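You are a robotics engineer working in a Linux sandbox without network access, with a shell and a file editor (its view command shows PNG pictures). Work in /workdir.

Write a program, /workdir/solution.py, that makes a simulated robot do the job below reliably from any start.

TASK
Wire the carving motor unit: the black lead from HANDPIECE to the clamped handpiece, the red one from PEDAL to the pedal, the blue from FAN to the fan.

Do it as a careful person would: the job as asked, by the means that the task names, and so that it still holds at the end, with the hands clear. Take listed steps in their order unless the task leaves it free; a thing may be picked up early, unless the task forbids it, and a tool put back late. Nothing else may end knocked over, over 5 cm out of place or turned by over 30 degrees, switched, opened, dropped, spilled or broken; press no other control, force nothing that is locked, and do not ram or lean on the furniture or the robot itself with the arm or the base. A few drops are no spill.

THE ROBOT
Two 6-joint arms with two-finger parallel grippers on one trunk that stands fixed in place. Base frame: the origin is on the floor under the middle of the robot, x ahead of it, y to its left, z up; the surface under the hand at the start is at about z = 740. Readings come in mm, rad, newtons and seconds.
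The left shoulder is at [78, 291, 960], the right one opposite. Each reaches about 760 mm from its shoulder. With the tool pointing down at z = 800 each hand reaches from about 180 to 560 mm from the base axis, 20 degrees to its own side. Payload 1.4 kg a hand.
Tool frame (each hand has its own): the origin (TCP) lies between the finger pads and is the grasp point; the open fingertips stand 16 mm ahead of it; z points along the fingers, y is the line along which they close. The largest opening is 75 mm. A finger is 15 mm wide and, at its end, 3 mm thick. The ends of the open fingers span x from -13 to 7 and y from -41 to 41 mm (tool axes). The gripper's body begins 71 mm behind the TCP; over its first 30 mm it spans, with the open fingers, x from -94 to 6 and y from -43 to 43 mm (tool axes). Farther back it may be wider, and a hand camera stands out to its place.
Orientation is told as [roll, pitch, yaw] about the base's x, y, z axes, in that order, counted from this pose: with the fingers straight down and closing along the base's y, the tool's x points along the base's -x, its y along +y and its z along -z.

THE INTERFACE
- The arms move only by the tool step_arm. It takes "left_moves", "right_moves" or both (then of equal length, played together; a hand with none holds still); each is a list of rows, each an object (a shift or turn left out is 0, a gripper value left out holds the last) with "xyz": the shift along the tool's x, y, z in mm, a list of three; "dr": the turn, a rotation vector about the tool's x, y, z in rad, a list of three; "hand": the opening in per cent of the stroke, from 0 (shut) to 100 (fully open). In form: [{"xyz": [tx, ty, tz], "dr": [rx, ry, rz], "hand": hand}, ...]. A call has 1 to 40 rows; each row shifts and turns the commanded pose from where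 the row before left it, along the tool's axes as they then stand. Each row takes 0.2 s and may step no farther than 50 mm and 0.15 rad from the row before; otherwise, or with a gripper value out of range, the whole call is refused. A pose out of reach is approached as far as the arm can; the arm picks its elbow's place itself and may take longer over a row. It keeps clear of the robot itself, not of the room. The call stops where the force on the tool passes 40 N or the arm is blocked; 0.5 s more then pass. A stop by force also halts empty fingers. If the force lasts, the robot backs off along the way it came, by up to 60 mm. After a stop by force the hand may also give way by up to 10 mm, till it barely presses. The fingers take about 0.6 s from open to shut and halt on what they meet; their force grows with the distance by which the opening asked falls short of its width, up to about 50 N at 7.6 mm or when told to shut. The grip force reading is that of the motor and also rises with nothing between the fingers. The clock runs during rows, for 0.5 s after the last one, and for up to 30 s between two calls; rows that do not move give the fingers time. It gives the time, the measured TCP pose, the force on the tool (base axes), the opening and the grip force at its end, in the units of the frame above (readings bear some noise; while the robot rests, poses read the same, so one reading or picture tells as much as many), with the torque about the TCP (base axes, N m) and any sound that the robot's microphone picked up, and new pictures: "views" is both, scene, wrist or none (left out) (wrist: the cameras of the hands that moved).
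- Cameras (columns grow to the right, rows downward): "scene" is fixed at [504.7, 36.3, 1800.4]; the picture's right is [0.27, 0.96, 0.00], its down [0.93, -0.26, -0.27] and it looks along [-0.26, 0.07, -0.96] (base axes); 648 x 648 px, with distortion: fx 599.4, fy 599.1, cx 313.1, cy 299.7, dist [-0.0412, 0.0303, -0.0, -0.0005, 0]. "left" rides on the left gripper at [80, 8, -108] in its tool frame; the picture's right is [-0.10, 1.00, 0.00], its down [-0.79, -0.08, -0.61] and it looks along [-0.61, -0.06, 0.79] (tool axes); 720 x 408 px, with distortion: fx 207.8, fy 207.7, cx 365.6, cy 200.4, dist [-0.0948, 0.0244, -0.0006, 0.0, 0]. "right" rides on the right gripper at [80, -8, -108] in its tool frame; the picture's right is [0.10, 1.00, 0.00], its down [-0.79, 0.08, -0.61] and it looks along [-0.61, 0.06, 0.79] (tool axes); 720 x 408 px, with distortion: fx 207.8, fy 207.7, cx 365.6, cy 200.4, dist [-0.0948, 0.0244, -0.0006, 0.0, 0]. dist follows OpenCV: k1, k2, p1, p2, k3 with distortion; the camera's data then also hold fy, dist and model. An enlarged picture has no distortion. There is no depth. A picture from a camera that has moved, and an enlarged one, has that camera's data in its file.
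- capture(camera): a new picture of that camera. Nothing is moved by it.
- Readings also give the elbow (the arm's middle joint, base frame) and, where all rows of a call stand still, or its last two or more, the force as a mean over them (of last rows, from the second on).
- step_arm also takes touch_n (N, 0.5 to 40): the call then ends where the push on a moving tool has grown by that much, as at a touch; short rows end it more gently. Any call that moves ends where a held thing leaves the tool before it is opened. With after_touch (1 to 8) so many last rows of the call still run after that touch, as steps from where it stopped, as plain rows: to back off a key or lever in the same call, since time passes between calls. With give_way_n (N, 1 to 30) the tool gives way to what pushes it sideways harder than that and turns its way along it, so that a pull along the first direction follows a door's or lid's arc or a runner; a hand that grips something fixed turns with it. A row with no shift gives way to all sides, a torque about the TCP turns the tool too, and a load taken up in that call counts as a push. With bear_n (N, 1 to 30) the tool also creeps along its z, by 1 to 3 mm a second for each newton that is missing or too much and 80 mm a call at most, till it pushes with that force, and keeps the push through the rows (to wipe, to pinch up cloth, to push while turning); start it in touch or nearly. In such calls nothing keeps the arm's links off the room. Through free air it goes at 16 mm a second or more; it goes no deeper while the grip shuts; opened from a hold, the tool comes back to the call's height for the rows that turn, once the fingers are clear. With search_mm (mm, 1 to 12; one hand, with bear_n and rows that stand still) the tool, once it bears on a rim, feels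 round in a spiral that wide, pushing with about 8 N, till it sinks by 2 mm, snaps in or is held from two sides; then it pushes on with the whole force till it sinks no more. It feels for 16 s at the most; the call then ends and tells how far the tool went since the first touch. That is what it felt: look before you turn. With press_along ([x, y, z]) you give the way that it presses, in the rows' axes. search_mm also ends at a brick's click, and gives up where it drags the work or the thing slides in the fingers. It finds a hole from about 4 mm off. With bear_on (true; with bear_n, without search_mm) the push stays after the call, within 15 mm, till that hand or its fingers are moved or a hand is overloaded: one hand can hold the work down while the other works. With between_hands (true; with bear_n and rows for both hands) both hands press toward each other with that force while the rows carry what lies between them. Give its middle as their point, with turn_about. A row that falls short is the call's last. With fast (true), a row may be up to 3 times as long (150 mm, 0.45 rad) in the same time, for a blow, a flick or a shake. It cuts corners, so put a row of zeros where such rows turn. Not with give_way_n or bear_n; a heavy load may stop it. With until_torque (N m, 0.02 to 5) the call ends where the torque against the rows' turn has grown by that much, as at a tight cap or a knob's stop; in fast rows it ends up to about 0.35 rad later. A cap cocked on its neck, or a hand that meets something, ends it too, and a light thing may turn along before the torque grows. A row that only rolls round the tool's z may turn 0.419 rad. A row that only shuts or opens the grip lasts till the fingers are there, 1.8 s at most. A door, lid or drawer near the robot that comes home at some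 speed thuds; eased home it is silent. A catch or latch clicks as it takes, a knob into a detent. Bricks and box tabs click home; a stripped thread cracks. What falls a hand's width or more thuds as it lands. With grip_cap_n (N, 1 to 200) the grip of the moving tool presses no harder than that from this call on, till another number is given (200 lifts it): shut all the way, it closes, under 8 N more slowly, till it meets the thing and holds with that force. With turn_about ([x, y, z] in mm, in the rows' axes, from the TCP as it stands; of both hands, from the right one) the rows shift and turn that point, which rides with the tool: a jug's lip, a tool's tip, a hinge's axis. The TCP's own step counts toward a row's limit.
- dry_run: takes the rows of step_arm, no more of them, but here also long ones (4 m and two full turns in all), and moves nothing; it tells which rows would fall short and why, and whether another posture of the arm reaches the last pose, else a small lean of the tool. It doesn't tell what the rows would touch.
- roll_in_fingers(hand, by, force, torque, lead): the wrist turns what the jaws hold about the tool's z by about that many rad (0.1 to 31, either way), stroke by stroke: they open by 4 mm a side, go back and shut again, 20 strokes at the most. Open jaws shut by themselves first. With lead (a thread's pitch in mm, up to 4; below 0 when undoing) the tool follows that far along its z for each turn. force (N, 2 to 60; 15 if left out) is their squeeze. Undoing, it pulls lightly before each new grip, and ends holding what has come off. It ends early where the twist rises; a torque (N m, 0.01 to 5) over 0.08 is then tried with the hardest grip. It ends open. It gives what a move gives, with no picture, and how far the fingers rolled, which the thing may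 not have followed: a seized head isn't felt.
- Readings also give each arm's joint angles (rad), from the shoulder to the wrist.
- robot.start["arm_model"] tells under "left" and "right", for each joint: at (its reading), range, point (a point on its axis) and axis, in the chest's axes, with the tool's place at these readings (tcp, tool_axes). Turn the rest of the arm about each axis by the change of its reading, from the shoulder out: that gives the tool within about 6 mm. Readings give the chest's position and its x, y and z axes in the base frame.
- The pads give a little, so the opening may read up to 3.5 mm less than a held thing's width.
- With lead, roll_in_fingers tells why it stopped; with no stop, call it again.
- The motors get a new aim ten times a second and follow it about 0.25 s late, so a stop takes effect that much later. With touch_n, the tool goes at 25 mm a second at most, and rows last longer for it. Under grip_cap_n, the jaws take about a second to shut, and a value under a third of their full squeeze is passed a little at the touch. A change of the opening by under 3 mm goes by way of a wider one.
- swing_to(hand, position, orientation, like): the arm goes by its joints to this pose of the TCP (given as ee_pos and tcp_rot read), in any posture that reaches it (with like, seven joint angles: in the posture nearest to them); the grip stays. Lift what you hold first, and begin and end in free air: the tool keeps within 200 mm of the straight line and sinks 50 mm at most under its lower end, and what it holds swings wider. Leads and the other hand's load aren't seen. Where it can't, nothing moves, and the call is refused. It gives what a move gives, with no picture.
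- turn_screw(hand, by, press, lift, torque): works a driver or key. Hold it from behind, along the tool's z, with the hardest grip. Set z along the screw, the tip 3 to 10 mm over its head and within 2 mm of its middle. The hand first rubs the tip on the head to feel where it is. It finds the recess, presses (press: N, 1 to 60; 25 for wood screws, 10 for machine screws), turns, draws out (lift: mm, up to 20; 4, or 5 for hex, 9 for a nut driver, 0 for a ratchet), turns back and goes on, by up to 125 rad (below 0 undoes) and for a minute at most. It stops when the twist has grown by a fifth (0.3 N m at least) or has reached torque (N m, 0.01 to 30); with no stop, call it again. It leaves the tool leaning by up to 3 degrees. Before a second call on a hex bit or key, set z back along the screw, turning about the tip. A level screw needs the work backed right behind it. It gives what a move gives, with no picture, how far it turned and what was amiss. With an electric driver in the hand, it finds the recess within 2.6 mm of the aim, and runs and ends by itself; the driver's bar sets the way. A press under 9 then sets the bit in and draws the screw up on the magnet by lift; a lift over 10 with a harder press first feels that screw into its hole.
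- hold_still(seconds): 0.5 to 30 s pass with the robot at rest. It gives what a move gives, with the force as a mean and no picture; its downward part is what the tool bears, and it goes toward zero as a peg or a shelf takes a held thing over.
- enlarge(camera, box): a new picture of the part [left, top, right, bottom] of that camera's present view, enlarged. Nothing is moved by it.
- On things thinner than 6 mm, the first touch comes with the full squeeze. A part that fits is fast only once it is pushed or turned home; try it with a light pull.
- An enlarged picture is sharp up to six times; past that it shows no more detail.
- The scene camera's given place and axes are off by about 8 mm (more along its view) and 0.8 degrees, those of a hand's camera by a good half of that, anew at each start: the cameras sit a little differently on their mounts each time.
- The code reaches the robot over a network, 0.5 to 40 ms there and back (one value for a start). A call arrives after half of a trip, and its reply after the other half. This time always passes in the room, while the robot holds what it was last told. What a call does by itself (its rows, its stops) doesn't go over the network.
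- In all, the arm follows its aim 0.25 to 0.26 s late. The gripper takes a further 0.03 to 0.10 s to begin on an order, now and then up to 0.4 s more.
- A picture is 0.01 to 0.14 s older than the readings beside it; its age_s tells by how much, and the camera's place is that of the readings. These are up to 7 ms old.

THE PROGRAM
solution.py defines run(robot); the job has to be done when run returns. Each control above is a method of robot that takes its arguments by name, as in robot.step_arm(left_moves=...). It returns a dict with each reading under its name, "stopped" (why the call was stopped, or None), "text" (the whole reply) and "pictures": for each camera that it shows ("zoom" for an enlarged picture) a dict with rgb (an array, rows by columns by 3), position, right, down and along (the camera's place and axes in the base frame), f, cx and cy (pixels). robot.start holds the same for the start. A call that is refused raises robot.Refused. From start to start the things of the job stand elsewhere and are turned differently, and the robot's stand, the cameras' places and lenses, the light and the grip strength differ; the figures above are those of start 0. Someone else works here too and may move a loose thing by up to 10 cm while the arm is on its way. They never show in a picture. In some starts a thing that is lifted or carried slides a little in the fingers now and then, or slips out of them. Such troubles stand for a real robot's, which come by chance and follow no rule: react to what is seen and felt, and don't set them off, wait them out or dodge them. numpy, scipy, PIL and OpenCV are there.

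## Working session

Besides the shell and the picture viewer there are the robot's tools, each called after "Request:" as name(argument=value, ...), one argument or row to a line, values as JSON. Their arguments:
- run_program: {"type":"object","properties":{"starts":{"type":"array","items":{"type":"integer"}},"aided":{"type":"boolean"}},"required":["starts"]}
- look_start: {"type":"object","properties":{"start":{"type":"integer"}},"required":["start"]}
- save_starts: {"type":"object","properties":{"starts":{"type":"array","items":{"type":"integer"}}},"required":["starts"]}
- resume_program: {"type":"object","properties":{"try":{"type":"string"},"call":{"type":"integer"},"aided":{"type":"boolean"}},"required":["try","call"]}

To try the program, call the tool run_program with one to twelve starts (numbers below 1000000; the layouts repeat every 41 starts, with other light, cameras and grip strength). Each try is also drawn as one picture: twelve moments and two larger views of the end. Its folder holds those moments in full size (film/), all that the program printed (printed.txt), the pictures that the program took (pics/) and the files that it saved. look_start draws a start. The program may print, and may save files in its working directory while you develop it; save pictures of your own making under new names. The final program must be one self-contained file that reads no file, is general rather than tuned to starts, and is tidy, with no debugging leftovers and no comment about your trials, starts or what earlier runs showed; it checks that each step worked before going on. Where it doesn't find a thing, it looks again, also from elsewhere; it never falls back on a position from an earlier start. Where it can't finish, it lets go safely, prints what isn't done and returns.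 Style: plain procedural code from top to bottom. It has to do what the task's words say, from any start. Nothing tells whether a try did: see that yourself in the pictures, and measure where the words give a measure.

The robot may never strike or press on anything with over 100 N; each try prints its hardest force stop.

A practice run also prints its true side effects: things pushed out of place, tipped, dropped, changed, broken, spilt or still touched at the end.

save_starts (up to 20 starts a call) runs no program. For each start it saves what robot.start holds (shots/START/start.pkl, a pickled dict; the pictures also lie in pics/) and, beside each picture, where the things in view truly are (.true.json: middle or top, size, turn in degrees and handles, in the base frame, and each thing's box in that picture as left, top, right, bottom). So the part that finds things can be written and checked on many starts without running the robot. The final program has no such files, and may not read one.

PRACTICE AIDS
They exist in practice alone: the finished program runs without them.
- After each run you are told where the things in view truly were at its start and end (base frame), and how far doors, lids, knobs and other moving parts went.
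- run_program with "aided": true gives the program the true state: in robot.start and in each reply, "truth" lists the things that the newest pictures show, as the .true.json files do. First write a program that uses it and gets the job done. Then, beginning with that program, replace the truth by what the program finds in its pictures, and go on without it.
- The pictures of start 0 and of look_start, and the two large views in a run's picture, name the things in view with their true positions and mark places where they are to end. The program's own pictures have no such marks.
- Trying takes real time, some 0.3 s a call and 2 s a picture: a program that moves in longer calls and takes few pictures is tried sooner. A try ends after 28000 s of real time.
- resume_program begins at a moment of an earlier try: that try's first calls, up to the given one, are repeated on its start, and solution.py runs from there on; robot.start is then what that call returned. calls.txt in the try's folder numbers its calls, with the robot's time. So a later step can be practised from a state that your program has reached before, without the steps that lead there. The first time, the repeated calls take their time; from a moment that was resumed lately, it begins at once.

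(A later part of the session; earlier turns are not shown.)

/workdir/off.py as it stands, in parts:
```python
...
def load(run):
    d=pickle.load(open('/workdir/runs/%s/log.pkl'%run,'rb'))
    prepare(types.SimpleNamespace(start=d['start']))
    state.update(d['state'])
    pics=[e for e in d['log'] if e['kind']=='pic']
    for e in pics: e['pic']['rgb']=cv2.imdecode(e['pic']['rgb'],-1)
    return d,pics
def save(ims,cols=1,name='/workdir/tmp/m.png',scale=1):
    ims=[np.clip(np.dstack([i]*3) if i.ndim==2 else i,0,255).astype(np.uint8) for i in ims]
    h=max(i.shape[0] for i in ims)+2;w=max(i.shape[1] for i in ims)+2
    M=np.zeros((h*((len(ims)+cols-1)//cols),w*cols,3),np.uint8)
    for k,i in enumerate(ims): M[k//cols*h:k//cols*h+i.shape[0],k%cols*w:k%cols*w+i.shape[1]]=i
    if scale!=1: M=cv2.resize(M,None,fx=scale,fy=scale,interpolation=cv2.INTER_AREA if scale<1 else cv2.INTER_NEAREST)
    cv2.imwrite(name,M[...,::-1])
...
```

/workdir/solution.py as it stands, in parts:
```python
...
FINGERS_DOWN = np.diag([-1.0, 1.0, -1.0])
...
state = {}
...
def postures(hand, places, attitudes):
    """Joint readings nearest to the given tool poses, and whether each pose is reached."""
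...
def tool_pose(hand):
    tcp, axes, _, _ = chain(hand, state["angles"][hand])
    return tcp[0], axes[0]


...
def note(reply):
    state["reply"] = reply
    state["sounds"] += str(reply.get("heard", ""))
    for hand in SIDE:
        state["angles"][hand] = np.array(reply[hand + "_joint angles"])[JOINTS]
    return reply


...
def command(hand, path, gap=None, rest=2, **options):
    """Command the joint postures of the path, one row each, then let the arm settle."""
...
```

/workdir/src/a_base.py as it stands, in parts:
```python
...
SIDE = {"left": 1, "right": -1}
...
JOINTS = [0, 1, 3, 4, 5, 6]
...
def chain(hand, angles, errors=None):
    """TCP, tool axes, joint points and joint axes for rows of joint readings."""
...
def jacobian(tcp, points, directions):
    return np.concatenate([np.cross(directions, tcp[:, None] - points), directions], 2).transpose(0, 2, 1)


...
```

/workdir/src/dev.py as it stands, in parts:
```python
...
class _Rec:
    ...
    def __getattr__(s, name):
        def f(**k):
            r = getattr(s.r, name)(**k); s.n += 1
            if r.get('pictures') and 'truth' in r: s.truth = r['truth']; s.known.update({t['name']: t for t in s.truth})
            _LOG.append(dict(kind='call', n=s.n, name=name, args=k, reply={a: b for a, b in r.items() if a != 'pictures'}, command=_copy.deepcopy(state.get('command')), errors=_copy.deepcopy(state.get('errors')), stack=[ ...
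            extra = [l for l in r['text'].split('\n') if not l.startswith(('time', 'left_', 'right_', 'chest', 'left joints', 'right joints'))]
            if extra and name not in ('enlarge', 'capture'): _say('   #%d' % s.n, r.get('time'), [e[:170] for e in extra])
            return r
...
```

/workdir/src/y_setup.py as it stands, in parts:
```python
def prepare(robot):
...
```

Request:
run_program(
  starts=[0,12,17,8],
  aided=true,
)

```text
start 0: the program ran to its end; ended at 925 s after 391 calls; force stops 2, the hardest at 40 N; side effects: none; picture: runs/012_start0/film.png
truly, at the start (base frame, mm): red lead middle [308.0, -14.0, 743.0]; red plug middle [330.0, 215.0, 747.0], turned -1.0 degrees; red plug middle [287.0, -243.0, 747.0], turned 16.0 degrees; blue lead middle [368.0, 225.0, 743.0]; blue plug middle [312.0, 448.0, 747.0], turned 104.0 degrees; blue plug middle [425.0, 2.0, 748.0], turned -75.0 degrees; black lead middle [406.0, -18.0, 743.0]; black plug middle [420.0, 211.0, 747.0], turned 97.0 degrees; black plug middle [395.0, -248.0, 747.0], turned 79.0 degrees; carving motor unit middle [521.0, 110.0, 800.0], turned -90.0 degrees; clamped handpiece middle [504.0, -100.0, 772.0], turned -90.0 degrees; dust fan middle [529.0, 370.0, 837.0], turned -90.0 degrees; speed pedal middle [516.0, -240.0, 765.0], turned -90.0 degrees
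truly, at the end (base frame, mm): red lead middle [234.0, -132.0, 731.0]; red plug middle [370.0, 14.0, 747.0], turned -130.0 degrees; red plug middle [276.0, -304.0, 747.0], turned 170.0 degrees; blue lead middle [276.0, 450.0, 742.0]; blue plug middle [289.0, 660.0, 747.0], turned -14.0 degrees; blue plug middle [400.0, 287.0, 747.0], turned -153.0 degrees; black lead middle [316.0, 3.0, 759.0]; black plug middle [444.0, 110.0, 779.0], turned 68.0 degrees; black plug middle [409.0, -101.0, 785.0], turned 95.0 degrees; gold ball burr middle [325.0, 595.0, 770.0], turned -90.0 degrees; dust fan middle [529.0, 370.0, 837.0], turned -90.0 degrees; blue taper burr middle [325.0, 635.0, 771.0], turned -90.0 degrees; pierced panel middle [360.0, -650.0, 794.0], turned 0.0 degrees; burr block middle [325.0, 635.0, 750.0], turned -90.0 degrees; collet spindle middle [325.0, 675.0, 789.0], turned -90.0 degrees; lantern post middle [243.0, -700.0, 810.0], turned 0.0 degrees
Not done: no plug is in the socket PEDAL
Not done: no plug is in the socket pedal
Not done: no plug is in the socket FAN
Not done: no plug is in the socket fan
VERDICT HANDPIECE handpiece PEDAL:OUT pedal:OUT FAN:OUT fan:OUT
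real 1270 s, cpu 39 s, pics 89

start 12: the program ran to its end; ended at 988 s after 424 calls; force stops 0; side effects: none; picture: runs/012_start12/film.png
truly, at the start (base frame, mm): red lead middle [477.0, -36.0, 743.0]; red plug middle [509.0, 192.0, 747.0], turned 60.0 degrees; red plug middle [440.0, -263.0, 747.0], turned -3.0 degrees; blue lead middle [481.0, 251.0, 743.0]; blue plug middle [531.0, 475.0, 747.0], turned 85.0 degrees; blue plug middle [419.0, 29.0, 748.0], turned -107.0 degrees; black lead middle [437.0, 74.0, 743.0]; black plug middle [418.0, 302.0, 747.0], turned -43.0 degrees; black plug middle [469.0, -153.0, 748.0], turned -76.0 degrees; lantern post middle [297.0, -650.0, 810.0], turned 0.0 degrees; lantern post middle [343.0, -650.0, 810.0], turned 0.0 degrees; pierced panel middle [460.0, -600.0, 794.0], turned 0.0 degrees; pierced panel middle [460.0, -630.0, 794.0], turned 0.0 degrees; pierced panel middle [460.0, -660.0, 794.0], turned 0.0 degrees; post block middle [320.0, -695.0, 752.0], turned -90.0 degrees; lantern post middle [343.0, -740.0, 810.0], turned 0.0 degrees
truly, at the end (base frame, mm): red lead middle [480.0, -69.0, 743.0]; red plug middle [504.0, 149.0, 747.0], turned -35.0 degrees; red plug middle [424.0, -285.0, 747.0], turned 176.0 degrees; blue lead middle [481.0, 332.0, 745.0]; blue plug middle [543.0, 539.0, 747.0], turned -6.0 degrees; blue plug middle [504.0, 208.0, 747.0], turned -90.0 degrees; black lead middle [416.0, 54.0, 760.0]; black plug middle [544.0, 160.0, 779.0], turned 35.0 degrees; black plug middle [510.0, -51.0, 786.0], turned 53.0 degrees; lantern post middle [297.0, -650.0, 810.0], turned 0.0 degrees; lantern post middle [343.0, -650.0, 810.0], turned 0.0 degrees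; pierced panel middle [460.0, -600.0, 794.0], turned 0.0 degrees; ribbed lock ring middle [270.0, 650.0, 755.0], turned -90.0 degrees; pierced panel middle [460.0, -630.0, 794.0], turned 0.0 degrees; gold ball burr middle [425.0, 645.0, 770.0], turned -90.0 degrees; pierced panel middle [460.0, -660.0, 794.0], turned 0.0 degrees
Not done: no plug is in the socket PEDAL
Not done: no plug is in the socket pedal
Not done: no plug is in the socket FAN
Not done: no plug is in the socket fan
VERDICT HANDPIECE handpiece PEDAL:OUT pedal:OUT FAN:OUT fan:OUT
real 1344 s, cpu 55 s, pics 99

start 17: the program ran to its end; ended at 443 s after 210 calls; force stops 0; side effects: none; picture: runs/012_start17/film.png
truly, at the start (base frame, mm): red lead middle [327.0, -102.0, 743.0]; red plug middle [376.0, 122.0, 747.0], turned 85.0 degrees; red plug middle [271.0, -325.0, 747.0], turned 77.0 degrees; blue lead middle [301.0, 219.0, 743.0]; blue plug middle [333.0, 447.0, 747.0], turned 77.0 degrees; blue plug middle [266.0, -8.0, 747.0], turned -124.0 degrees; black lead middle [323.0, -31.0, 744.0]; black plug middle [279.0, 195.0, 748.0], turned -79.0 degrees; black plug middle [358.0, -258.0, 747.0], turned -60.0 degrees; clamped handpiece middle [454.0, -100.0, 772.0], turned -90.0 degrees; speed pedal middle [466.0, -240.0, 765.0], turned -90.0 degrees; carving motor unit middle [471.0, 110.0, 800.0], turned -90.0 degrees; dust fan middle [479.0, 370.0, 837.0], turned -90.0 degrees
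truly, at the end (base frame, mm): red lead middle [315.0, -142.0, 744.0]; red plug middle [264.0, 66.0, 748.0], turned -52.0 degrees; red plug middle [262.0, -358.0, 747.0], turned -23.0 degrees; blue lead middle [298.0, 260.0, 748.0]; blue plug middle [313.0, 425.0, 747.0], turned -84.0 degrees; blue plug middle [295.0, 302.0, 748.0], turned 123.0 degrees; black lead middle [330.0, -43.0, 750.0]; black plug middle [393.0, 109.0, 780.0], turned -86.0 degrees; black plug middle [437.0, -166.0, 748.0], turned -107.0 degrees; dust fan middle [479.0, 370.0, 837.0], turned -90.0 degrees; gold ball burr middle [275.0, 595.0, 770.0], turned -90.0 degrees; pierced panel middle [310.0, -650.0, 794.0], turned 0.0 degrees; blue taper burr middle [275.0, 635.0, 771.0], turned -90.0 degrees; burr block middle [275.0, 635.0, 750.0], turned -90.0 degrees; pierced panel middle [310.0, -680.0, 794.0], turned 0.0 degrees; ribbed lock ring middle [120.0, 600.0, 755.0], turned -90.0 degrees
Not done: no plug is in the socket handpiece
Not done: no plug is in the socket PEDAL
Not done: no plug is in the socket pedal
Not done: no plug is in the socket FAN
Not done: no plug is in the socket fan
VERDICT HANDPIECE handpiece:OUT PEDAL:OUT pedal:OUT FAN:OUT fan:OUT
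real 544 s, cpu 25 s, pics 62

start 8: the program ran to its end; ended at 382 s after 179 calls; force stops 0; side effects: none; picture: runs/012_start8/film.png
truly, at the start (base frame, mm): red lead middle [387.0, -61.0, 745.0]; red plug middle [411.0, 157.0, 749.0], turned 2.0 degrees; red plug middle [356.0, -282.0, 747.0], turned -168.0 degrees; blue lead middle [393.0, 71.0, 743.0]; blue plug middle [428.0, 294.0, 747.0], turned -102.0 degrees; blue plug middle [384.0, -151.0, 747.0], turned 116.0 degrees; black lead middle [413.0, -44.0, 743.0]; black plug middle [378.0, 181.0, 748.0], turned -77.0 degrees; black plug middle [421.0, -272.0, 747.0], turned 58.0 degrees; gold ball burr middle [325.0, 495.0, 770.0], turned -90.0 degrees; blue taper burr middle [325.0, 535.0, 771.0], turned -90.0 degrees; collet spindle middle [325.0, 575.0, 789.0], turned -90.0 degrees; burr block middle [325.0, 535.0, 750.0], turned -90.0 degrees; ribbed lock ring middle [170.0, 500.0, 755.0], turned -90.0 degrees; clamped handpiece middle [504.0, -200.0, 772.0], turned -90.0 degrees; nose tip middle [200.0, 575.0, 745.0], turned -90.0 degrees
truly, at the end (base frame, mm): red lead middle [301.0, -150.0, 744.0]; red plug middle [387.0, -61.0, 751.0], turned 116.0 degrees; red plug middle [367.0, -340.0, 747.0], turned 38.0 degrees; blue lead middle [367.0, 72.0, 745.0]; blue plug middle [417.0, 279.0, 747.0], turned -149.0 degrees; blue plug middle [269.0, 33.0, 748.0], turned -180.0 degrees; black lead middle [412.0, -115.0, 750.0]; black plug middle [443.0, 9.0, 781.0], turned 136.0 degrees; black plug middle [424.0, -329.0, 747.0], turned 172.0 degrees; gold ball burr middle [325.0, 495.0, 770.0], turned -90.0 degrees; blue taper burr middle [325.0, 535.0, 771.0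], turned -90.0 degrees; ribbed lock ring middle [170.0, 500.0, 755.0], turned -90.0 degrees; collet spindle middle [325.0, 575.0, 789.0], turned -90.0 degrees; burr block middle [325.0, 535.0, 750.0], turned -90.0 degrees; nose tip middle [200.0, 575.0, 745.0], turned -90.0 degrees; dust fan middle [529.0, 270.0, 837.0], turned -90.0 degrees
Not done: no plug is in the socket handpiece
Not done: no plug is in the socket PEDAL
Not done: no plug is in the socket pedal
Not done: no plug is in the socket FAN
Not done: no plug is in the socket fan
VERDICT HANDPIECE handpiece:OUT PEDAL:OUT pedal:OUT FAN:OUT fan:OUT
real 457 s, cpu 42 s, pics 56
```

```bash
cd /workdir && cat > tr.sh <<'E'
sed -e 's/colour://g; s/score://g; s/middle://g; s/hand://g; s/ 747.5//g; s/\.00//g; s/  */ /g' runs/$1/trace.txt | cut -c1-${2:-260}
E
sh tr.sh 012_start0 | head -90
```

```text
#38 t=56 survey_sockets() -> True
#44 t=70 map_bench() -> {black:({black,0.56,[418.1 211.7],yaw:81}, {black,0.56,[ 394.1 -254.3 ],yaw:-85.50}),red:({red,0.80,[326.1 214.7],yaw:85.50}, {red,0.75,[ 284.1 -249.3 ],yaw:-93}),blue:({blue,0.65,[421.1 -0.3],yaw:-72}, {blue,0.64,[307.1 448.7],yaw:103.
#47 t=80 touch_bench(left) -> None
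#50 t=90 touch_bench(right) -> None
#56 t=100 map_bench() -> {black:({black,0.57,[417. 213. ],yaw:79.50}, {black,0.56,[ 395. -255. ],yaw:-84}),red:({red,0.80,[325. 216. ],yaw:84}, {red,0.75,[ 284. -248. ],yaw:-93}),blue:({blue,0.65,[420. 0. ],yaw:-73.50}, {blue,0.64,[307. 449. ],yaw:103.50})}
#56 t=100 plan_shift(FAN) -> ({left,lean:15,ahead:3.50,roll:12,flip:0,lift:2.50}, [403.9 290.1], -40)
#58 t=105 look_near(left, blue) -> {blue,0.85,[421. 2. ],yaw:-73.50}
 true [425.0, 2.0, 748.0] 90 err [-4. 0. -0.5]
#61 t=111 set_gap(left) -> 13.80
 pose ([416.4 2. 766. ], att[-15. 12. -74.]) tip z 7.2
#62 t=114 pick() -> ([ 3.8 0. 18.6], [-1. 0. 0.3])
#65 t=121 set_gap(left) -> 27.90
 pose ([396.3 289.4 761. ], att[-14. 12. -40.]) tip z 2.3
#67 t=123 look_near(left, blue) -> {blue,0.86,[398.4 288.1],yaw:-34.50}
 true [400.0, 287.0, 747.0] 90 err [-1.6 1.1 0.5]
#74 t=136 map_bench() -> {black:({black,0.56,[ 392. -253. ],yaw:-91.50}, {black,0.55,[418. 213. ],yaw:79.50}),red:({red,0.80,[325. 216. ],yaw:84}, {red,0.74,[ 284. -249. ],yaw:-93}),blue:({blue,0.72,[395. 289. ],yaw:-34.50})}
#74 t=136 plan_shift(PEDAL) -> ({left,lean:15,ahead:3.50,roll:0,flip:0,lift:4}, [362. 31.6], 40)
#76 t=142 look_near(left, red) -> {red,0.90,[327. 216. ],yaw:84}
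 true [330.0, 215.0, 747.0] 90 err [-3. 1. 0.5]
#79 t=148 set_gap(left) -> 14.10
 pose ([326.2 211.3 761.3], att[-15. 0. 84.]) tip z 4.0
#80 t=150 pick() -> ([-1.1 -0. 14.6], [-1. -0. 0.3])
#83 t=156 set_gap(left) -> 27.90
 pose ([360.5 28.2 761. ], att[-15. -0. 40.]) tip z 3.7
#85 t=159 look_near(left, red) -> {red,0.90,[364.5 37.1],yaw:31.50}
 true [366.0, 34.0, 747.0] 90 err [-1.5 3.1 0.5]
#92 t=172 map_bench() -> {black:({black,0.57,[419. 214. ],yaw:79.50}, {black,0.55,[ 394. -253. ],yaw:-85.50}),red:({red,0.75,[362. 32. ],yaw:34.50}, {red,0.74,[ 280. -316. ],yaw:-58.50}),blue:({blue,0.72,[397. 288. ],yaw:-34.50})}
#92 t=172 plan_plugging(HANDPIECE) -> None
#92 t=172 plan_shift(HANDPIECE) -> ({left,lean:15,ahead:3.50,roll:-12,flip:0,lift:2.50}, [359.8 111.1], 40)
#94 t=178 look_near(left, black) -> {black,0.74,[419.5 213.5],yaw:84}
 true [420.0, 212.0, 747.0] 90 err [-0.5 1.5 0.5]
#97 t=184 set_gap(left) -> 14.10
 pose ([417.6 208.7 764.1], att[-15. -12. 84.]) tip z 5.3
#98 t=186 pick() -> ([-0.6 0. 17.3], [-1. -0. 0.3])
 #101 192.1 ['stops so far: 1, the hardest at 40 N', 'stopped in row 1 (left hand): the force on the tool passed its limit at 40 N (the readings are from after the stop); the commanded pose is now the measured one']
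#101 t=192 set_gap(left) -> 28.20
 pose ([353.3 114.4 762. ], att[-15. -11. 40.]) tip z 3.2
 #102 194.4 ['stops so far: 1, the hardest at 40 N']
#103 t=194 look_near(left, black) -> {black,0.76,[360.8 120.1],yaw:42}
 true [361.0, 118.0, 747.0] 90 err [-0.2 2.1 0.5]
 #104 197.9 ['stops so far: 1, the hardest at 40 N']
#104 t=198 plan_plugging(HANDPIECE) -> {left,lean:44,ahead:11,roll:0,flip:0,lift:0}
 #105 200.9 ['stops so far: 1, the hardest at 40 N']
#106 t=201 look_near(left, black) -> {black,0.82,[359.8 120.6],yaw:42}
 true [361.0, 118.0, 747.0] 90 err [-1.2 2.6 0.5]
 #107 203.3 ['stops so far: 1, the hardest at 40 N']
 #108 205.7 ['stops so far: 1, the hardest at 40 N']
 #109 207.0 ['stops so far: 1, the hardest at 40 N']
#109 t=207 set_gap(left) -> 14.10
 pose ([351.3 112.1 757.6], att[-44. -0. 42.]) tip z 1.2
 #110 209.4 ['stops so far: 1, the hardest at 40 N']
#110 t=209 pick() -> ([-2.4 0. 14.7], [-0.7 0. 0.7])
 #111 211.9 ['stops so far: 1, the hardest at 40 N']
#112 t=212 sight_socket(left, HANDPIECE) -> None
 socket [459.8 111.1 780.7] tcp [401.3 113.8 820.1] true plug ([413.0, 113.0, 810.0], 92)
 #113 213.5 ['stops so far: 1, the hardest at 40 N']
#114 t=214 sight_socket(left, HANDPIECE) -> [459.8 111.3 780. ]
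 socket [459.8 111.2 780.5] tcp [402.5 137.9 820.2] true plug ([414.0, 136.0, 811.0], 92)
 #115 217.4 ['stops so far: 1, the hardest at 40 N']
#115 t=217 line_up(left) -> [-0. -0.8 0.2]
 #116 225.7 ['the left tool went since the first touch: [6.6, 0.2, 1.3]', 'heard: snap', 'stops so far: 1, the hardest at 40 N', 'stopped in row 10 (left hand): it sank and bears again, or is held from two sides; the commanded pose is now the measured one']
#116 t=226 press_home(left) -> True
 pose ([433. 111. 790.6], att[-43. 3. -1.]) gap 14.1 force [-1.6, 0.1, 1.9]
 #117 227.0 ['stops so far: 1, the hardest at 40 N']
#117 t=227 set_gap(left) -> 28.20
 pose ([433. 111. 790.6], att[-43. 3. -1.]) tip z 33.7
 #118 229.2 ['stops so far: 1, the hardest at 40 N']
 #119 232.3 ['stops so far: 1, the hardest at 40 N']
 #120 234.4 ['stops so far: 1, the hardest at 40 N']
 #122 236.6 ['stops so far: 1, the hardest at 40 N']
 #123 239.4 ['stops so far: 1, the hardest at 40 N']
 #125 242.2 ['stops so far: 1, the hardest at 40 N']
#125 t=242 map_bench() -> {black:({black,0.57,[ 390.8 -249.9 ],yaw:-63}),red:({red,0.75,[ 280.8 -315.9 ],yaw:-57}, {red,0.75,[360.8 31.1],yaw:33}),blue:({blue,0.72,[395.8 289.1],yaw:-34.50})}
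#125 t=242 plan_plugging(handpiece) -> {right,lean:36,ahead:11,roll:0,flip:0,lift:0}
 #126 246.1 ['stops so far: 1, the hardest at 40 N']
#127 t=246 look_near(right, black) -> {black,0.81,[ 392.3 -253.9 ],yaw:-66}
 true [393.0, -245.0, 747.0] 90 err [-0.7 -8.9 0.5]
 #128 248.3 ['stops so far: 1, the hardest at 40 N']
 #129 250.7 ['stops so far: 1, the hardest at 40 N']
 #130 252.0 ['stops so far: 1, the hardest at 40 N']
#130 t=252 set_gap(right) -> 14.10
 pose ([ 385.7 -242.7 759.2], att[-36. -0. -66.]) tip z 2.2
 #131 254.4 ['stops so far: 1, the hardest at 40 N']
#131 t=254 pick() -> ([-4.8 0. 15.3], [-0.8 -0. 0.6])
 #132 257.5 ['stops so far: 1, the hardest at 40 N']
#133 t=258 sight_socket(right, handpiece) -> None
 socket [ 426.8 -103.7 785.6] tcp [ 368.3 -105.1 826.4] true plug ([382.0, -103.0, 813.0], 92)
 #134 259.1 ['stops so far: 1, the hardest at 40 N']
#135 t=259 sight_socket(right, handpiece) -> [ 427.4 -103.2 785.1]
 socket [ 427.4 -103.5 785.4] tcp [368.4 -78. 826.9] true plug ([382.0, -75.0, 815.0], 92)
```

View /workdir/runs/012_start0/film.png

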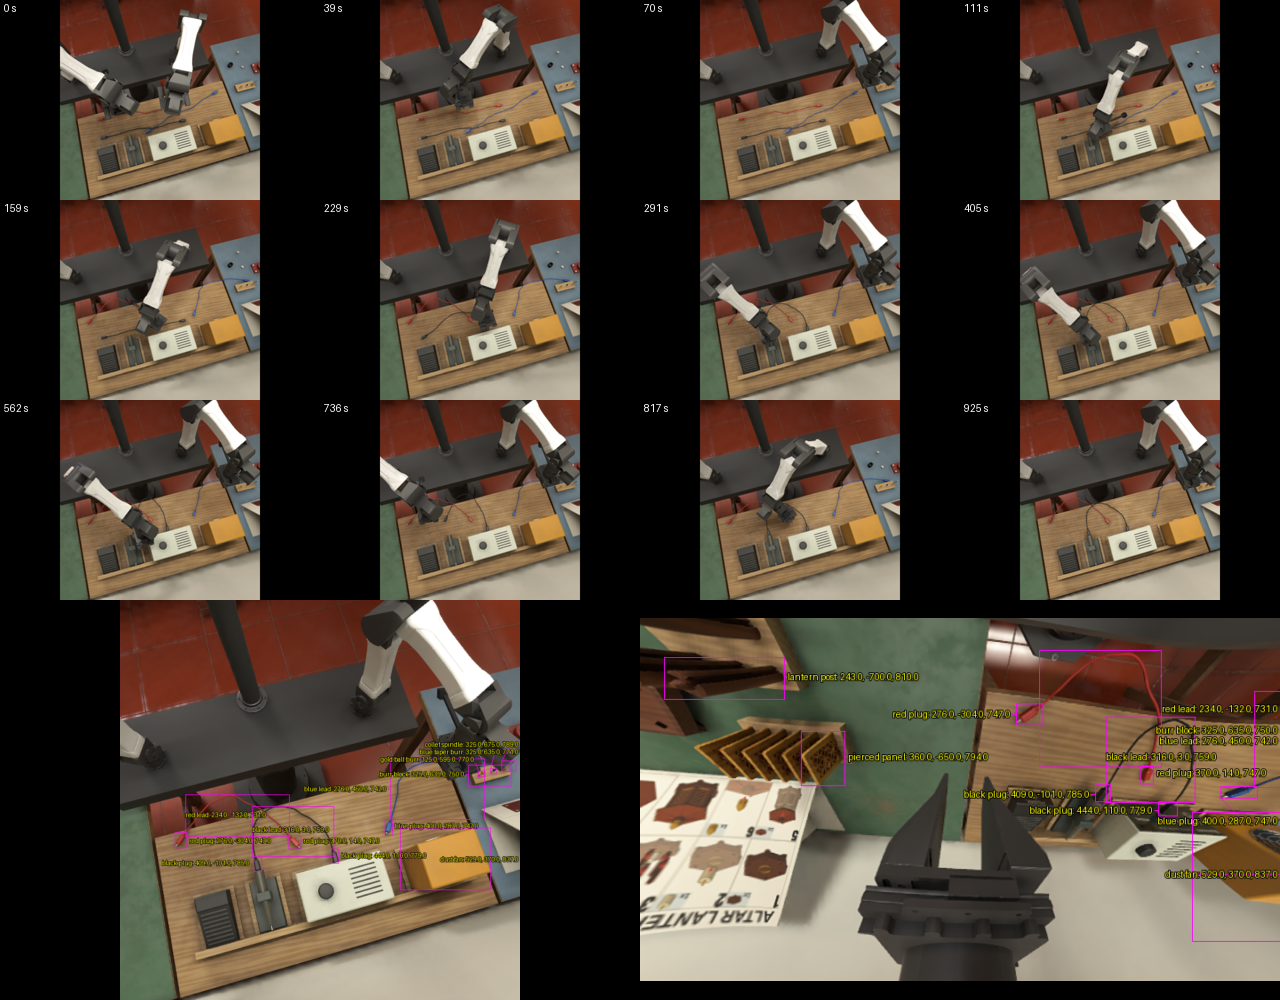

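```bash
cd /workdir && sed -i "s/'left joints', 'right joints'/'stops so far'/" src/dev.py && sh tr.sh 012_start0 | grep -v "^ #[0-9 .]*\['stops so far[^']*'\]" | sed -n '68,130p' | grep -v "^ pose\|map_bench" | cut -c1-200
```

```text
 #138 270.7 ['the right tool went since the first touch: [15.3, -4.0, -6.6]', 'stops so far: 1, the hardest at 40 N', 'stopped in row 10 (right hand): it sank and bears again, or is held from two side
#138 t=271 press_home(right) -> False
#141 t=278 line_up(right) -> [-0. -0.6 -0.4]
 #142 290.8 ['the right tool went since the first touch: [5.2, -0.8, -2.1]', 'stops so far: 1, the hardest at 40 N', 'stopped in row 10 (right hand): it sank and bears again, or is held from two sides
#142 t=291 press_home(right) -> False
#146 t=300 set_gap(right) -> 28.20
#148 t=303 look_near(right, black) -> {black,0.84,[ 330.4 -108.5 ],yaw:-36}
 true [331.0, -101.0, 748.0] 90 err [-0.6 -7.5 -0.5]
#155 t=316 plan_plugging(handpiece) -> {right,lean:36,ahead:11,roll:0,flip:0,lift:0}
#157 t=320 look_near(right, black) -> {black,0.81,[ 329.4 -104.7 ],yaw:-33}
 true [331.0, -101.0, 748.0] 90 err [-1.6 -3.7 -0.5]
#160 t=326 set_gap(right) -> 14.10
#161 t=328 pick() -> ([-2.6 -0. 13.8], [-0.8 -0. 0.6])
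#163 t=330 sight_socket(right, handpiece) -> None
 socket [ 427.4 -103.5 785.4] tcp [ 373.2 -102.8 829.2] true plug ([384.0, -98.0, 816.0], 92)
#165 t=332 sight_socket(right, handpiece) -> [ 427.5 -103. 785.7]
 socket [ 427.5 -103.3 785.4] tcp [373.5 -76.8 827.7] true plug ([385.0, -74.0, 815.0], 92)
#166 t=336 line_up(right) -> [ 0. -0. -0.5]
 #167 341.3 ['the right tool went since the first touch: [9.1, -1.3, -6.9]', 'stops so far: 1, the hardest at 40 N', 'stopped in row 10 (right hand): it sank and bears again, or is held from two sides
#167 t=341 press_home(right) -> False
#169 t=346 line_up(right) -> [0. 0.4 0.6]
 #170 351.1 ['the right tool went since the first touch: [13.1, -3.6, -7.5]', 'stops so far: 1, the hardest at 40 N', 'stopped in row 10 (right hand): it sank and bears again, or is held from two side
#170 t=351 press_home(right) -> False
#174 t=361 set_gap(right) -> 27.90
#176 t=363 look_near(right, black) -> {black,0.84,[ 324. -107.8 ],yaw:-34.50}
 true [326.0, -102.0, 748.0] 90 err [-2. -5.8 -0.5]
#183 t=377 plan_plugging(handpiece) -> {right,lean:27,ahead:11,roll:0,flip:0,lift:0}
#185 t=381 look_near(right, black) -> {black,0.80,[ 324.5 -105.2 ],yaw:-31.50}
 true [326.0, -102.0, 748.0] 90 err [-1.5 -3.2 -0.5]
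#188 t=387 set_gap(right) -> 14.10
#189 t=389 pick() -> ([-5.2 -0. 13.9], [-0.9 0. 0.5])
#191 t=391 sight_socket(right, handpiece) -> None
 socket [ 427.5 -103.3 785.4] tcp [ 369.4 -104.2 828. ] true plug ([381.0, -99.0, 816.0], 92)
#193 t=393 sight_socket(right, handpiece) -> [ 426.8 -102.9 784.6]
 socket [ 426.8 -103.1 785.3] tcp [371.3 -79.2 828.4] true plug ([384.0, -76.0, 816.0], 92)
#195 t=400 line_up(right) -> [-0. -0.2 0.6]
 #196 405.2 ['the right tool went since the first touch: [9.3, -3.6, -5.5]', 'stops so far: 1, the hardest at 40 N', 'stopped in row 10 (right hand): it sank and bears again, or is held from two sides
#196 t=405 press_home(right) -> False
#200 t=415 line_up(right) -> [0. 1.1 0.9]
 #201 421.5 ['the right tool went since the first touch: [8.8, -1.5, -4.3]', 'stops so far: 1, the hardest at 40 N', 'stopped in row 10 (right hand): it sank and bears again, or is held from two sides
#201 t=422 press_home(right) -> False
#205 t=431 set_gap(right) -> 27.90
#207 t=434 look_near(right, black) -> {black,0.84,[ 329.8 -111.1 ],yaw:-37.50}
 true [330.0, -104.0, 747.0] 90 err [-0.2 -7.1 0.5]
#214 t=447 plan_plugging(handpiece) -> {right,lean:36,ahead:11,roll:0,flip:0,lift:0}
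#216 t=450 look_near(right, black) -> {black,0.80,[ 328.8 -107.5 ],yaw:-34.50}
 true [330.0, -104.0, 747.0] 90 err [-1.2 -3.5 0.5]
#219 t=456 set_gap(right) -> 14.10
```

```bash
cd /workdir && for s in 0 12 17 8; do echo == $s; sh tr.sh 012_start$s 400| grep -A2 "first touch" | grep -v "^--" | sed -e "s/'stops so far[^']*'//; s/the commanded pose is now the measured one//; s/tool went since the first touch//; s/stopped in row//; s/again, or is held from two sides//" | paste - - - | cut -c1-250; done; ls runs/012_start0/pics | grep png | sed -n '38,52p' | tr '\n' ' '
```

```text
== 0
 #116 225.7 ['the left : [6.6, 0.2, 1.3]', 'heard: snap', , ' 10 (left hand): it sank and bears ; ']	#116 t=226 press_home(left) -> True	 pose ([433. 111. 790.6], att[-43. 3. -1.]) gap 14.1 force [-1.6, 0.1, 1.9]
 #138 270.7 ['the right : [15.3, -4.0, -6.6]', , ' 10 (right hand): it sank and bears ; ']	#138 t=271 press_home(right) -> False	 pose ([ 403.5 -107.6 777.8], att[-31. -2. 2.]) gap 14.1 force [1.7, 1.0, -0.9]
 #142 290.8 ['the right : [5.2, -0.8, -2.1]', , ' 10 (right hand): it sank and bears ; ']	#142 t=291 press_home(right) -> False	 pose ([ 404.2 -108.7 780.4], att[-26. -3. 3.]) gap 14.1 force [0.4, 0.5, 0.3]
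 #167 341.3 ['the right : [9.1, -1.3, -6.9]', , ' 10 (right hand): it sank and bears ; ']	#167 t=341 press_home(right) -> False	 pose ([ 400.7 -104.7 779.8], att[-30. -1. 2.]) gap 14.1 force [1.5, 1.5, -0.9]
 #170 351.1 ['the right : [13.1, -3.6, -7.5]', , ' 10 (right hand): it sank and bears ; ']	#170 t=351 press_home(right) -> False	 pose ([ 404.5 -107.5 778.8], att[-28. -3. 3.]) gap 14.1 force [2.0, 0.8, 0.1]
 #196 405.2 ['the right : [9.3, -3.6, -5.5]', , ' 10 (right hand): it sank and bears ; ']	#196 t=405 press_home(right) -> False	 pose ([ 400.5 -107.9 781. ], att[-19. -2. 2.]) gap 14.1 force [1.1, 1.6, 0.8]
 #201 421.5 ['the right : [8.8, -1.5, -4.3]', , ' 10 (right hand): it sank and bears ; ']	#201 t=422 press_home(right) -> False	 pose ([ 400.5 -105. 782.6], att[-17. -2. 2.]) gap 14.1 force [1.5, -0.2, 0.0]
 #229 495.1 ['the right : [5.1, 0.1, -3.5]', ]	#229 t=495 press_home(right) -> False	 pose ([ 406.5 -110.2 778.7], att[-27. -5. 3.]) gap 14.1 force [-12.1, -5.0, 4.3]
 #235 529.7 ['the right : [-0.2, -0.7, -0.1]', ]	#235 t=530 press_home(right) -> False	 pose ([ 406.9 -106.4 779. ], att[-28. -8. 1.]) gap 14.1 force [-11.3, -5.0, 8.5]
 #305 690.0 ['the right : [5.9, -3.2, -0.3]', , ' 10 (right hand): it sank and bears ; ']	#305 t=690 press_home(right) -> False	 pose ([ 395.1 -108.6 799.8], att[-31. -0. 3.]) gap 14.1 force [0.5, 0.7, 1.4]
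 #311 713.8 ['the right : [4.0, -0.9, 3.2]', , ' 10 (right hand): it sank and bears ; ']	#311 t=714 press_home(right) -> False	 pose ([ 395.7 -106.1 799.2], att[-33. -3. 2.]) gap 13.8 force [-1.8, 0.3, 3.0]
 #338 770.6 ['the right : [16.2, -5.5, -16.3]', , ' 10 (right hand): it sank and bears ; ']	#338 t=771 press_home(right) -> False	 pose ([ 404.2 -110.6 776.7], att[-32. -2. 2.]) gap 14.1 force [0.1, 0.0, 0.0]
 #342 788.1 ['the right : [7.4, -0.9, 2.6]', 'heard: snap', , ' 10 (right hand): it sank and bears ; ']	#342 t=788 press_home(right) -> True	 pose ([ 397.1 -106.3 797.2], att[-34. -1. 2.]) gap 14.1 force [-1.3, -0.2, 2.7]
 #364 850.7 ['the left : [-0.1, -8.0, 3.8]', ]	#364 t=851 press_home(left) -> False	 pose ([444.6 37.1 772.9], att[-45. 5. -3.]) gap 13.8 force [-12.7, -0.7, 6.0]
 #370 881.1 ['the left : [0.1, -0.5, -1.7]', ]	#370 t=881 press_home(left) -> False	 pose ([444.4 35. 781.3], att[-45. 4. -4.]) gap 13.8 force [-13.4, -0.7, 8.4]
== 12
 #117 232.6 ['the left : [6.9, -0.1, 0.9]', 'heard: snap', ' 10 (left hand): it sank and bears ; ']	#117 t=233 press_home(left) -> True	 pose ([535.4 164. 790.5], att[-44. 1. -0.]) gap 13.9 force [-2.7, -0.3, 3.1]
 #139 293.7 ['the right : [1.6, -1.8, 0.3]']	#139 t=294 press_home(right) -> False	 pose ([506.7 -57.8 782.2], att[-26. -6. 3.]) gap 13.9 force [-17.8, -8.0, 7.6]
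 #145 327.9 ['the right : [0.1, -0.3, -0.3]']	#145 t=328 press_home(right) -> False	 pose ([505.5 -52.6 781.2], att[-27. -9. 1.]) gap 13.9 force [-12.3, -7.9, 3.8]
 #183 412.1 ['the right : [9.3, 2.4, -10.2]', ' 10 (right hand): it sank and bears ; ']	#183 t=412 press_home(right) -> False	 pose ([500.7 -49.8 784. ], att[-27. -3. 3.]) gap 13.9 force [1.7, 1.8, 0.0]
 #188 433.8 ['the right : [5.1, -1.4, 6.0]', ' 10 (right hand): it sank and bears ; ']	#188 t=434 press_home(right) -> False	 pose ([497.3 -53.7 800.6], att[-30. -4. 2.]) gap 13.9 force [1.8, 1.7, 1.5]
 #214 489.6 ['the right : [9.1, -3.0, -5.6]', ' 10 (right hand): it sank and bears ; ']	#214 t=490 press_home(right) -> False	 pose ([500.4 -52.4 779.2], att[-30. -3. 2.]) gap 13.9 force [2.4, 2.6, 1.3]
 #217 499.2 ['the right : [10.0, -2.1, -6.6]', ' 10 (right hand): it sank and bears ; ']	#217 t=499 press_home(right) -> False	 pose ([501.4 -52.3 779.1], att[-28. -3. 3.]) gap 13.9 force [2.1, 1.7, 0.0]
 #242 552.7 ['the right : [9.1, -2.7, -6.7]', ' 10 (right hand): it sank and bears ; ']	#242 t=553 press_home(right) -> False	 pose ([500.5 -52.4 779.1], att[-31. -3. 2.]) gap 13.9 force [0.7, 0.4, -0.3]
 #245 562.7 ['the right : [9.4, -1.9, -7.2]', ' 10 (right hand): it sank and bears ; ']	#245 t=563 press_home(right) -> False	 pose ([501.2 -52.6 779.4], att[-28. -3. 3.]) gap 13.9 force [2.5, 1.4, 0.5]
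 #270 616.0 ['the right : [9.0, -1.9, -7.0]', ' 10 (right hand): it sank and bears ; ']	#270 t=616 press_home(right) -> False	 pose ([501. -53.4 779.3], att[-30. -3. 2.]) gap 13.9 force [1.2, 1.0, 0.3]
 #276 646.2 ['the right : [5.0, -1.5, 5.9]', ' 10 (right hand): it sank and bears ; ']	#276 t=646 press_home(right) -> False	 pose ([497.3 -54.7 800.1], att[-28. -4. 3.]) gap 13.9 force [-1.0, -0.1, 2.8]
 #301 698.7 ['the right : [9.1, -2.6, -6.2]', ' 10 (right hand): it sank and bears ; ']	#301 t=699 press_home(right) -> False	 pose ([498.8 -52.3 779.3], att[-30. -3. 2.]) gap 13.9 force [1.7, 0.9, -0.5]
 #305 711.2 ['the right : [10.0, -2.2, -6.8]', ' 10 (right hand): it sank and bears ; ']	#305 t=711 press_home(right) -> False	 pose ([500. -51.4 779.2], att[-27. -3. 3.]) gap 13.9 force [1.7, 1.8, 0.8]
 #330 766.1 ['the right : [9.1, -1.3, -4.7]', ' 10 (right hand): it sank and bears ; ']	#330 t=766 press_home(right) -> False	 pose ([500.5 -51.3 781.9], att[-30. -3. 2.]) gap 13.9 force [2.2, 1.5, 0.0]
 #334 778.5 ['the right : [9.8, -2.7, -6.0]', ' 10 (right hand): it sank and bears ; ']	#334 t=778 press_home(right) -> False	 pose ([501.4 -53.3 778.2], att[-28. -3. 3.]) gap 13.9 force [2.3, 1.1, -0.6]
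 #359 830.9 ['the right : [9.2, -2.3, -7.6]', ' 10 (right hand): it sank and bears ; ']	#359 t=831 press_home(right) -> False	 pose ([500.6 -52.5 777.8], att[-31. -3. 2.]) gap 13.9 force [0.9, -0.1, -0.1]
 #363 858.3 ['the right : [3.7, -1.4, -1.9]']	#363 t=858 press_home(right) -> False	 pose ([506.3 -57.4 778.7], att[-26. -4. 3.]) gap 13.9 force [-13.1, -4.0, 4.6]
 #415 969.7 ['the right : [7.0, -0.4, 2.0]', 'heard: snap', ' 10 (right hand): it sank and bears ; ']	#415 t=970 press_home(right) -> True	 pose ([498.7 -55.6 797.9], att[-33. -3. 2.]) gap 13.9 force [-1.7, -0.8, 1.9]
== 17
 #115 231.2 ['the right : [6.9, -0.4, 1.1]', 'heard: snap', ' 10 (right hand): it sank and bears ; ']	#115 t=231 press_home(right) -> True	 pose ([387.2 110.4 792.4], att[-43. -4. 3.]) gap 14.0 force [0.1, 0.8, 0.1]
 #136 288.9 ['the right : [5.8, -1.0, 6.1]']	#136 t=289 press_home(right) -> False	 pose ([ 349. -102.2 803.1], att[-6. -4. 2.]) gap 14.0 force [-11.9, -4.4, -0.2]
 #142 322.3 ['the right : [2.7, -2.8, 5.4]']	#142 t=322 press_home(right) -> False	 pose ([ 352.1 -104.2 807.1], att[-3. -1. 3.]) gap 14.0 force [-13.3, 2.4, 0.5]
== 8
 #104 217.1 ['the right : [2.1, -3.4, 2.9]']	#104 t=217 press_home(right) -> False	 pose ([439.4 4.4 791. ], att[-39. -1. 6.]) gap 14.0 force [-10.9, 2.0, 8.1]
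 #110 242.0 ['the right : [2.8, -0.4, 0.5]', 'heard: snap', ' 10 (right hand): it sank and bears ; ']	#110 t=242 press_home(right) -> True	 pose ([443.8 5.8 792.8], att[-39. 1. 5.]) gap 14.0 force [-1.5, -0.1, 2.5]
131_zoom.png 138_zoom.png 140_zoom.png 149_zoom.png 152_zoom.png 156_zoom.png 163_zoom.png 165_zoom.png 180_zoom.png 184_zoom.png 187_zoom.png 190_zoom.png 197_zoom.png 199_zoom.png 212_zoom.png 
```

```bash
cd /workdir && cat > pv.py <<'E'
# pv.py run by cols scale [n ...]: pictures taken by a function
import sys
exec(open('off.py').read())
ims=[]
for run in sys.argv[1].split(','):
  d,pics=load(run)
  for e in pics:
    if (sys.argv[2]=='all' or e['by']==sys.argv[2]) and (len(sys.argv)<6 or str(e['n']) in sys.argv[5:]):
        im=np.ascontiguousarray((255*(e['pic']['rgb'][::-1,::-1]/255)**.75).astype(np.uint8)); cv2.putText(im,'%s #%d'%(run[4:],e['n']),(5,28),0,1,(255,255,0),2); ims.append(im)
save(ims[:24],int(sys.argv[3]),scale=float(sys.argv[4]))
E
python pv.py 012_start0 all 3 0.65 106 112 114 127 133 135
```

```text
(no output)
```

View /workdir/tmp/m.png

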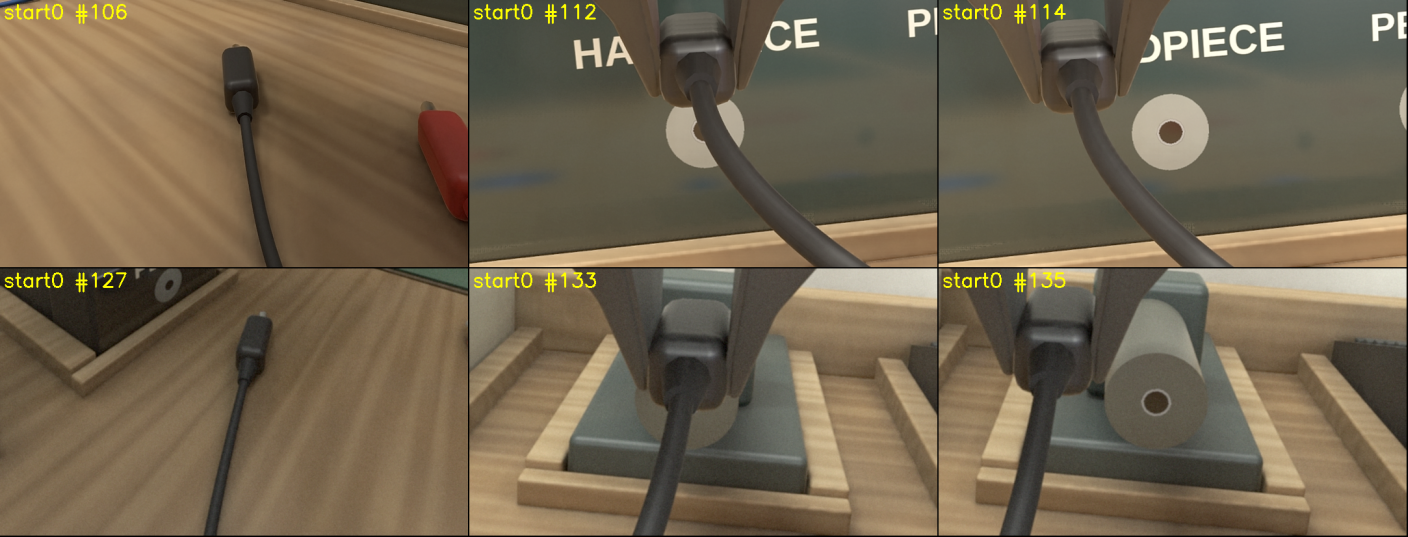

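```bash
cd /workdir && cat > t18.py <<'E'
exec(open('off.py').read())
for run in ('012_start0','012_start12','012_start17','012_start8'):
    d,pics=load(run)
    for hand in SIDE:
        L=[];T=[]
        for e in d['log']:
            if e['kind']=='call' and e['name']=='step_arm' and hand+'_moves' in e['args']:
                r=e['reply']
                if r['stopped'] or 'bear_n' in e['args']: break
                q=np.array(r[hand+'_joint angles'])[JOINTS]; tcp,axes,P,A=chain(hand,q,np.zeros(18)); J=jacobian(tcp,P,A)[0]
                T.append(J.T@np.r_[np.array(r[hand+'_contact_force'])/1000,r[hand+'_ft_torque']]); L.append(e['command'][hand]-q)
        L=np.array(L);T=np.array(T)
        F=[np.polyfit(L[:,j],T[:,j],1) for j in range(6)]
        print(run,hand,len(L),'K',-np.array(F)[:,0],'corr',np.array2string(np.array([np.corrcoef(L[:,j],T[:,j])[0,1] for j in range(6)]),precision=2),'bias',np.array2string(np.array(F)[:,1],precision=2))
d,pics=load('012_start12')
for e in d['log']:
    if e['kind']=='call' and e['n'] in (116,117,213,214,241,242,414,415):
        hand='left' if e['n']<120 else 'right'; r=e['reply']; q=np.array(r[hand+'_joint angles'])[JOINTS]
        print(e['n'],r['time'],chain(hand,q,e['errors'][hand])[0][0],np.array2string(q,precision=3),((e['command'][hand]-q)*1000).round(),r[hand+'_contact_force'])
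E
python t18.py
```

```text
012_start0 left 47 K [34.7 33.5 53.  -6.7 -6.5  8.4] corr [-0.76 -0.64 -0.8   0.24  0.36 -0.8 ] bias [ 0.05  0.17  0.23  0.41 -0.03 -0.01]
012_start0 right 31 K [32.3 50.7 64.7 -9.4 -5.2 10.7] corr [-0.66 -0.67 -0.86  0.33  0.35 -0.76] bias [-0.05  0.7   0.15  0.63 -0.03 -0.07]
012_start12 left 59 K [28.6 31.3 60.8 -1.6 -7.2  7.5] corr [-0.61 -0.63 -0.83  0.04  0.4  -0.7 ] bias [-0.06  0.09  0.15  0.31  0.04 -0.01]
012_start12 right 31 K [ 29.9  37.8  53.4 -14.5  -4.3  11.3] corr [-0.45 -0.5  -0.77  0.44  0.3  -0.86] bias [-0.1   0.39  0.58  0.7   0.05 -0.08]
012_start17 left 52 K [ 31.6  25.4  70.9 -14.1  -0.6   9.2] corr [-0.68 -0.44 -0.94  0.45  0.04 -0.86] bias [ 0.    0.14  0.13  0.36 -0.05  0.02]
012_start17 right 48 K [35.4 41.  73.1 -6.4 -4.5 10.1] corr [-0.68 -0.64 -0.9   0.22  0.25 -0.69] bias [-0.02  0.23  0.18  0.52 -0.03  0.01]
012_start8 left 52 K [ 33.1  30.2  61.2  -4.8 -10.5  12.2] corr [-0.76 -0.54 -0.9   0.17  0.54 -0.89] bias [-0.12  0.55  0.13  0.61  0.04 -0.04]
012_start8 right 39 K [18.1 38.3 56.2 -5.4 -7.7  8.7] corr [-0.34 -0.68 -0.81  0.18  0.39 -0.59] bias [-0.05  0.57  0.07  0.58 -0.01 -0.01]
116 225.7 [522.  163.6 786.9] [ 0.358  0.634  2.016 -0.3    1.815  0.232] [ -7.  16. -14.  12.  -7. -12.] [-3.9, 0.8, 1.7]
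117 232.6 [535.4 164.  790.5] [ 0.349  0.668  1.899 -0.173  1.815  0.215] [   2.  -18.  103. -115.   -7.    5.] [-2.7, -0.3, 3.1]
213 484.9 [489.2 -50.5 792.9] [0.627 0.716 1.719 0.108 1.965 0.545] [ -3.  19. -21.  27. -15. -14.] [-4.7, -2.1, 1.3]
214 489.6 [500.4 -52.4 779.2] [0.59  0.846 1.477 0.353 1.888 0.492] [  34. -111.  221. -218.   62.   39.] [2.4, 2.6, 1.3]
241 547.8 [489.  -50.5 793.1] [0.63  0.714 1.724 0.101 1.972 0.543] [ -5.  22. -30.  32. -18. -10.] [-5.3, -2.9, 1.5]
242 552.7 [500.5 -52.4 779.1] [0.592 0.845 1.48  0.349 1.894 0.496] [  33. -109.  214. -216.   60.   37.] [0.7, 0.4, -0.3]
414 960.9 [485.7 -54.3 793.1] [0.625 0.702 1.74  0.105 1.962 0.536] [ -3.  11. -12.  14. -17. -11.] [-3.8, -2.5, 2.1]
415 969.7 [498.7 -55.6 797.9] [0.597 0.771 1.55  0.309 1.918 0.487] [  25.  -58.  178. -190.   27.   38.] [-1.7, -0.8, 1.9]
```

```bash
cd /workdir && cat > src/x_resume.py <<'E'
import pickle, types
np.set_printoptions(precision=1, suppress=True, linewidth=200)
def restore(robot, run, n):
    d = pickle.load(open('/workdir/runs/%s/log.pkl' % run, 'rb'))
    prepare(types.SimpleNamespace(start=d['start']))
    state.update(d['state']); state['robot'] = robot
    for e in d['log']:
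        if e['n'] > n: break
        if e['kind'] == 'pic': state.update(sockets=e['sockets'], plugged=e['plugged'])
        elif e['kind'] == 'call': state.update(errors=e['errors'], command=e['command'])
    for hand in SIDE:
        t, a, _, _ = chain(hand, state['command'][hand], np.zeros(18)); state['aim'][hand] = t[0], a[0]
    note(robot.start)
def truth(hand, colour):
    r = state['robot'].capture(camera=hand)
    t = min([t for t in r['truth'] if t['name'] == colour + ' plug'], key=lambda t: np.linalg.norm(t['centre'] - tool_pose(hand)[0]))
    return t['centre'], t['tilt'], t['foot_top_z']
def show(hand, tip, socket):
    tcp, axes = tool_pose(hand); r = state['reply']
    print('tip', tcp + axes @ tip - socket, 'att', Rotation.from_matrix(axes @ FINGERS_DOWN).as_euler('yxz', degrees=True), 'dq', ((state['command'][hand] - state['angles'][hand]) * 1000).round(), r[hand + '_contact_force'], r[hand + '_ft_torque'], r.get('heard', ''), r['stopped'] or '')
E
cat > src/x_exp.py <<'E'
def run(robot):
    restore(robot, '012_start0', 137); hand = 'right'
    tip = np.array([-4.8, 0, 15.3]) + 25 * np.array([-np.cos(np.radians(36)), 0, np.sin(np.radians(36))]); socket = np.array([427.4, -103.2, 785.1])
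    show(hand, tip, socket); print(truth(hand, 'black'))
    place, axes, _, _ = chain(hand, state['command'][hand])
    for k in range(1, 14):
        command(hand, postures(hand, place + 3 * k * X, axes)[0], rest=3); show(hand, tip, socket)
        if k in (3, 6, 13): print(truth(hand, 'black'))
E
cat > bx.sh <<'E'
cd /workdir; cat src/[a-w]_*.py src/y_setup.py src/x_resume.py src/x_exp.py > solution.py
E
sh bx.sh
```

```text
(no output)
```

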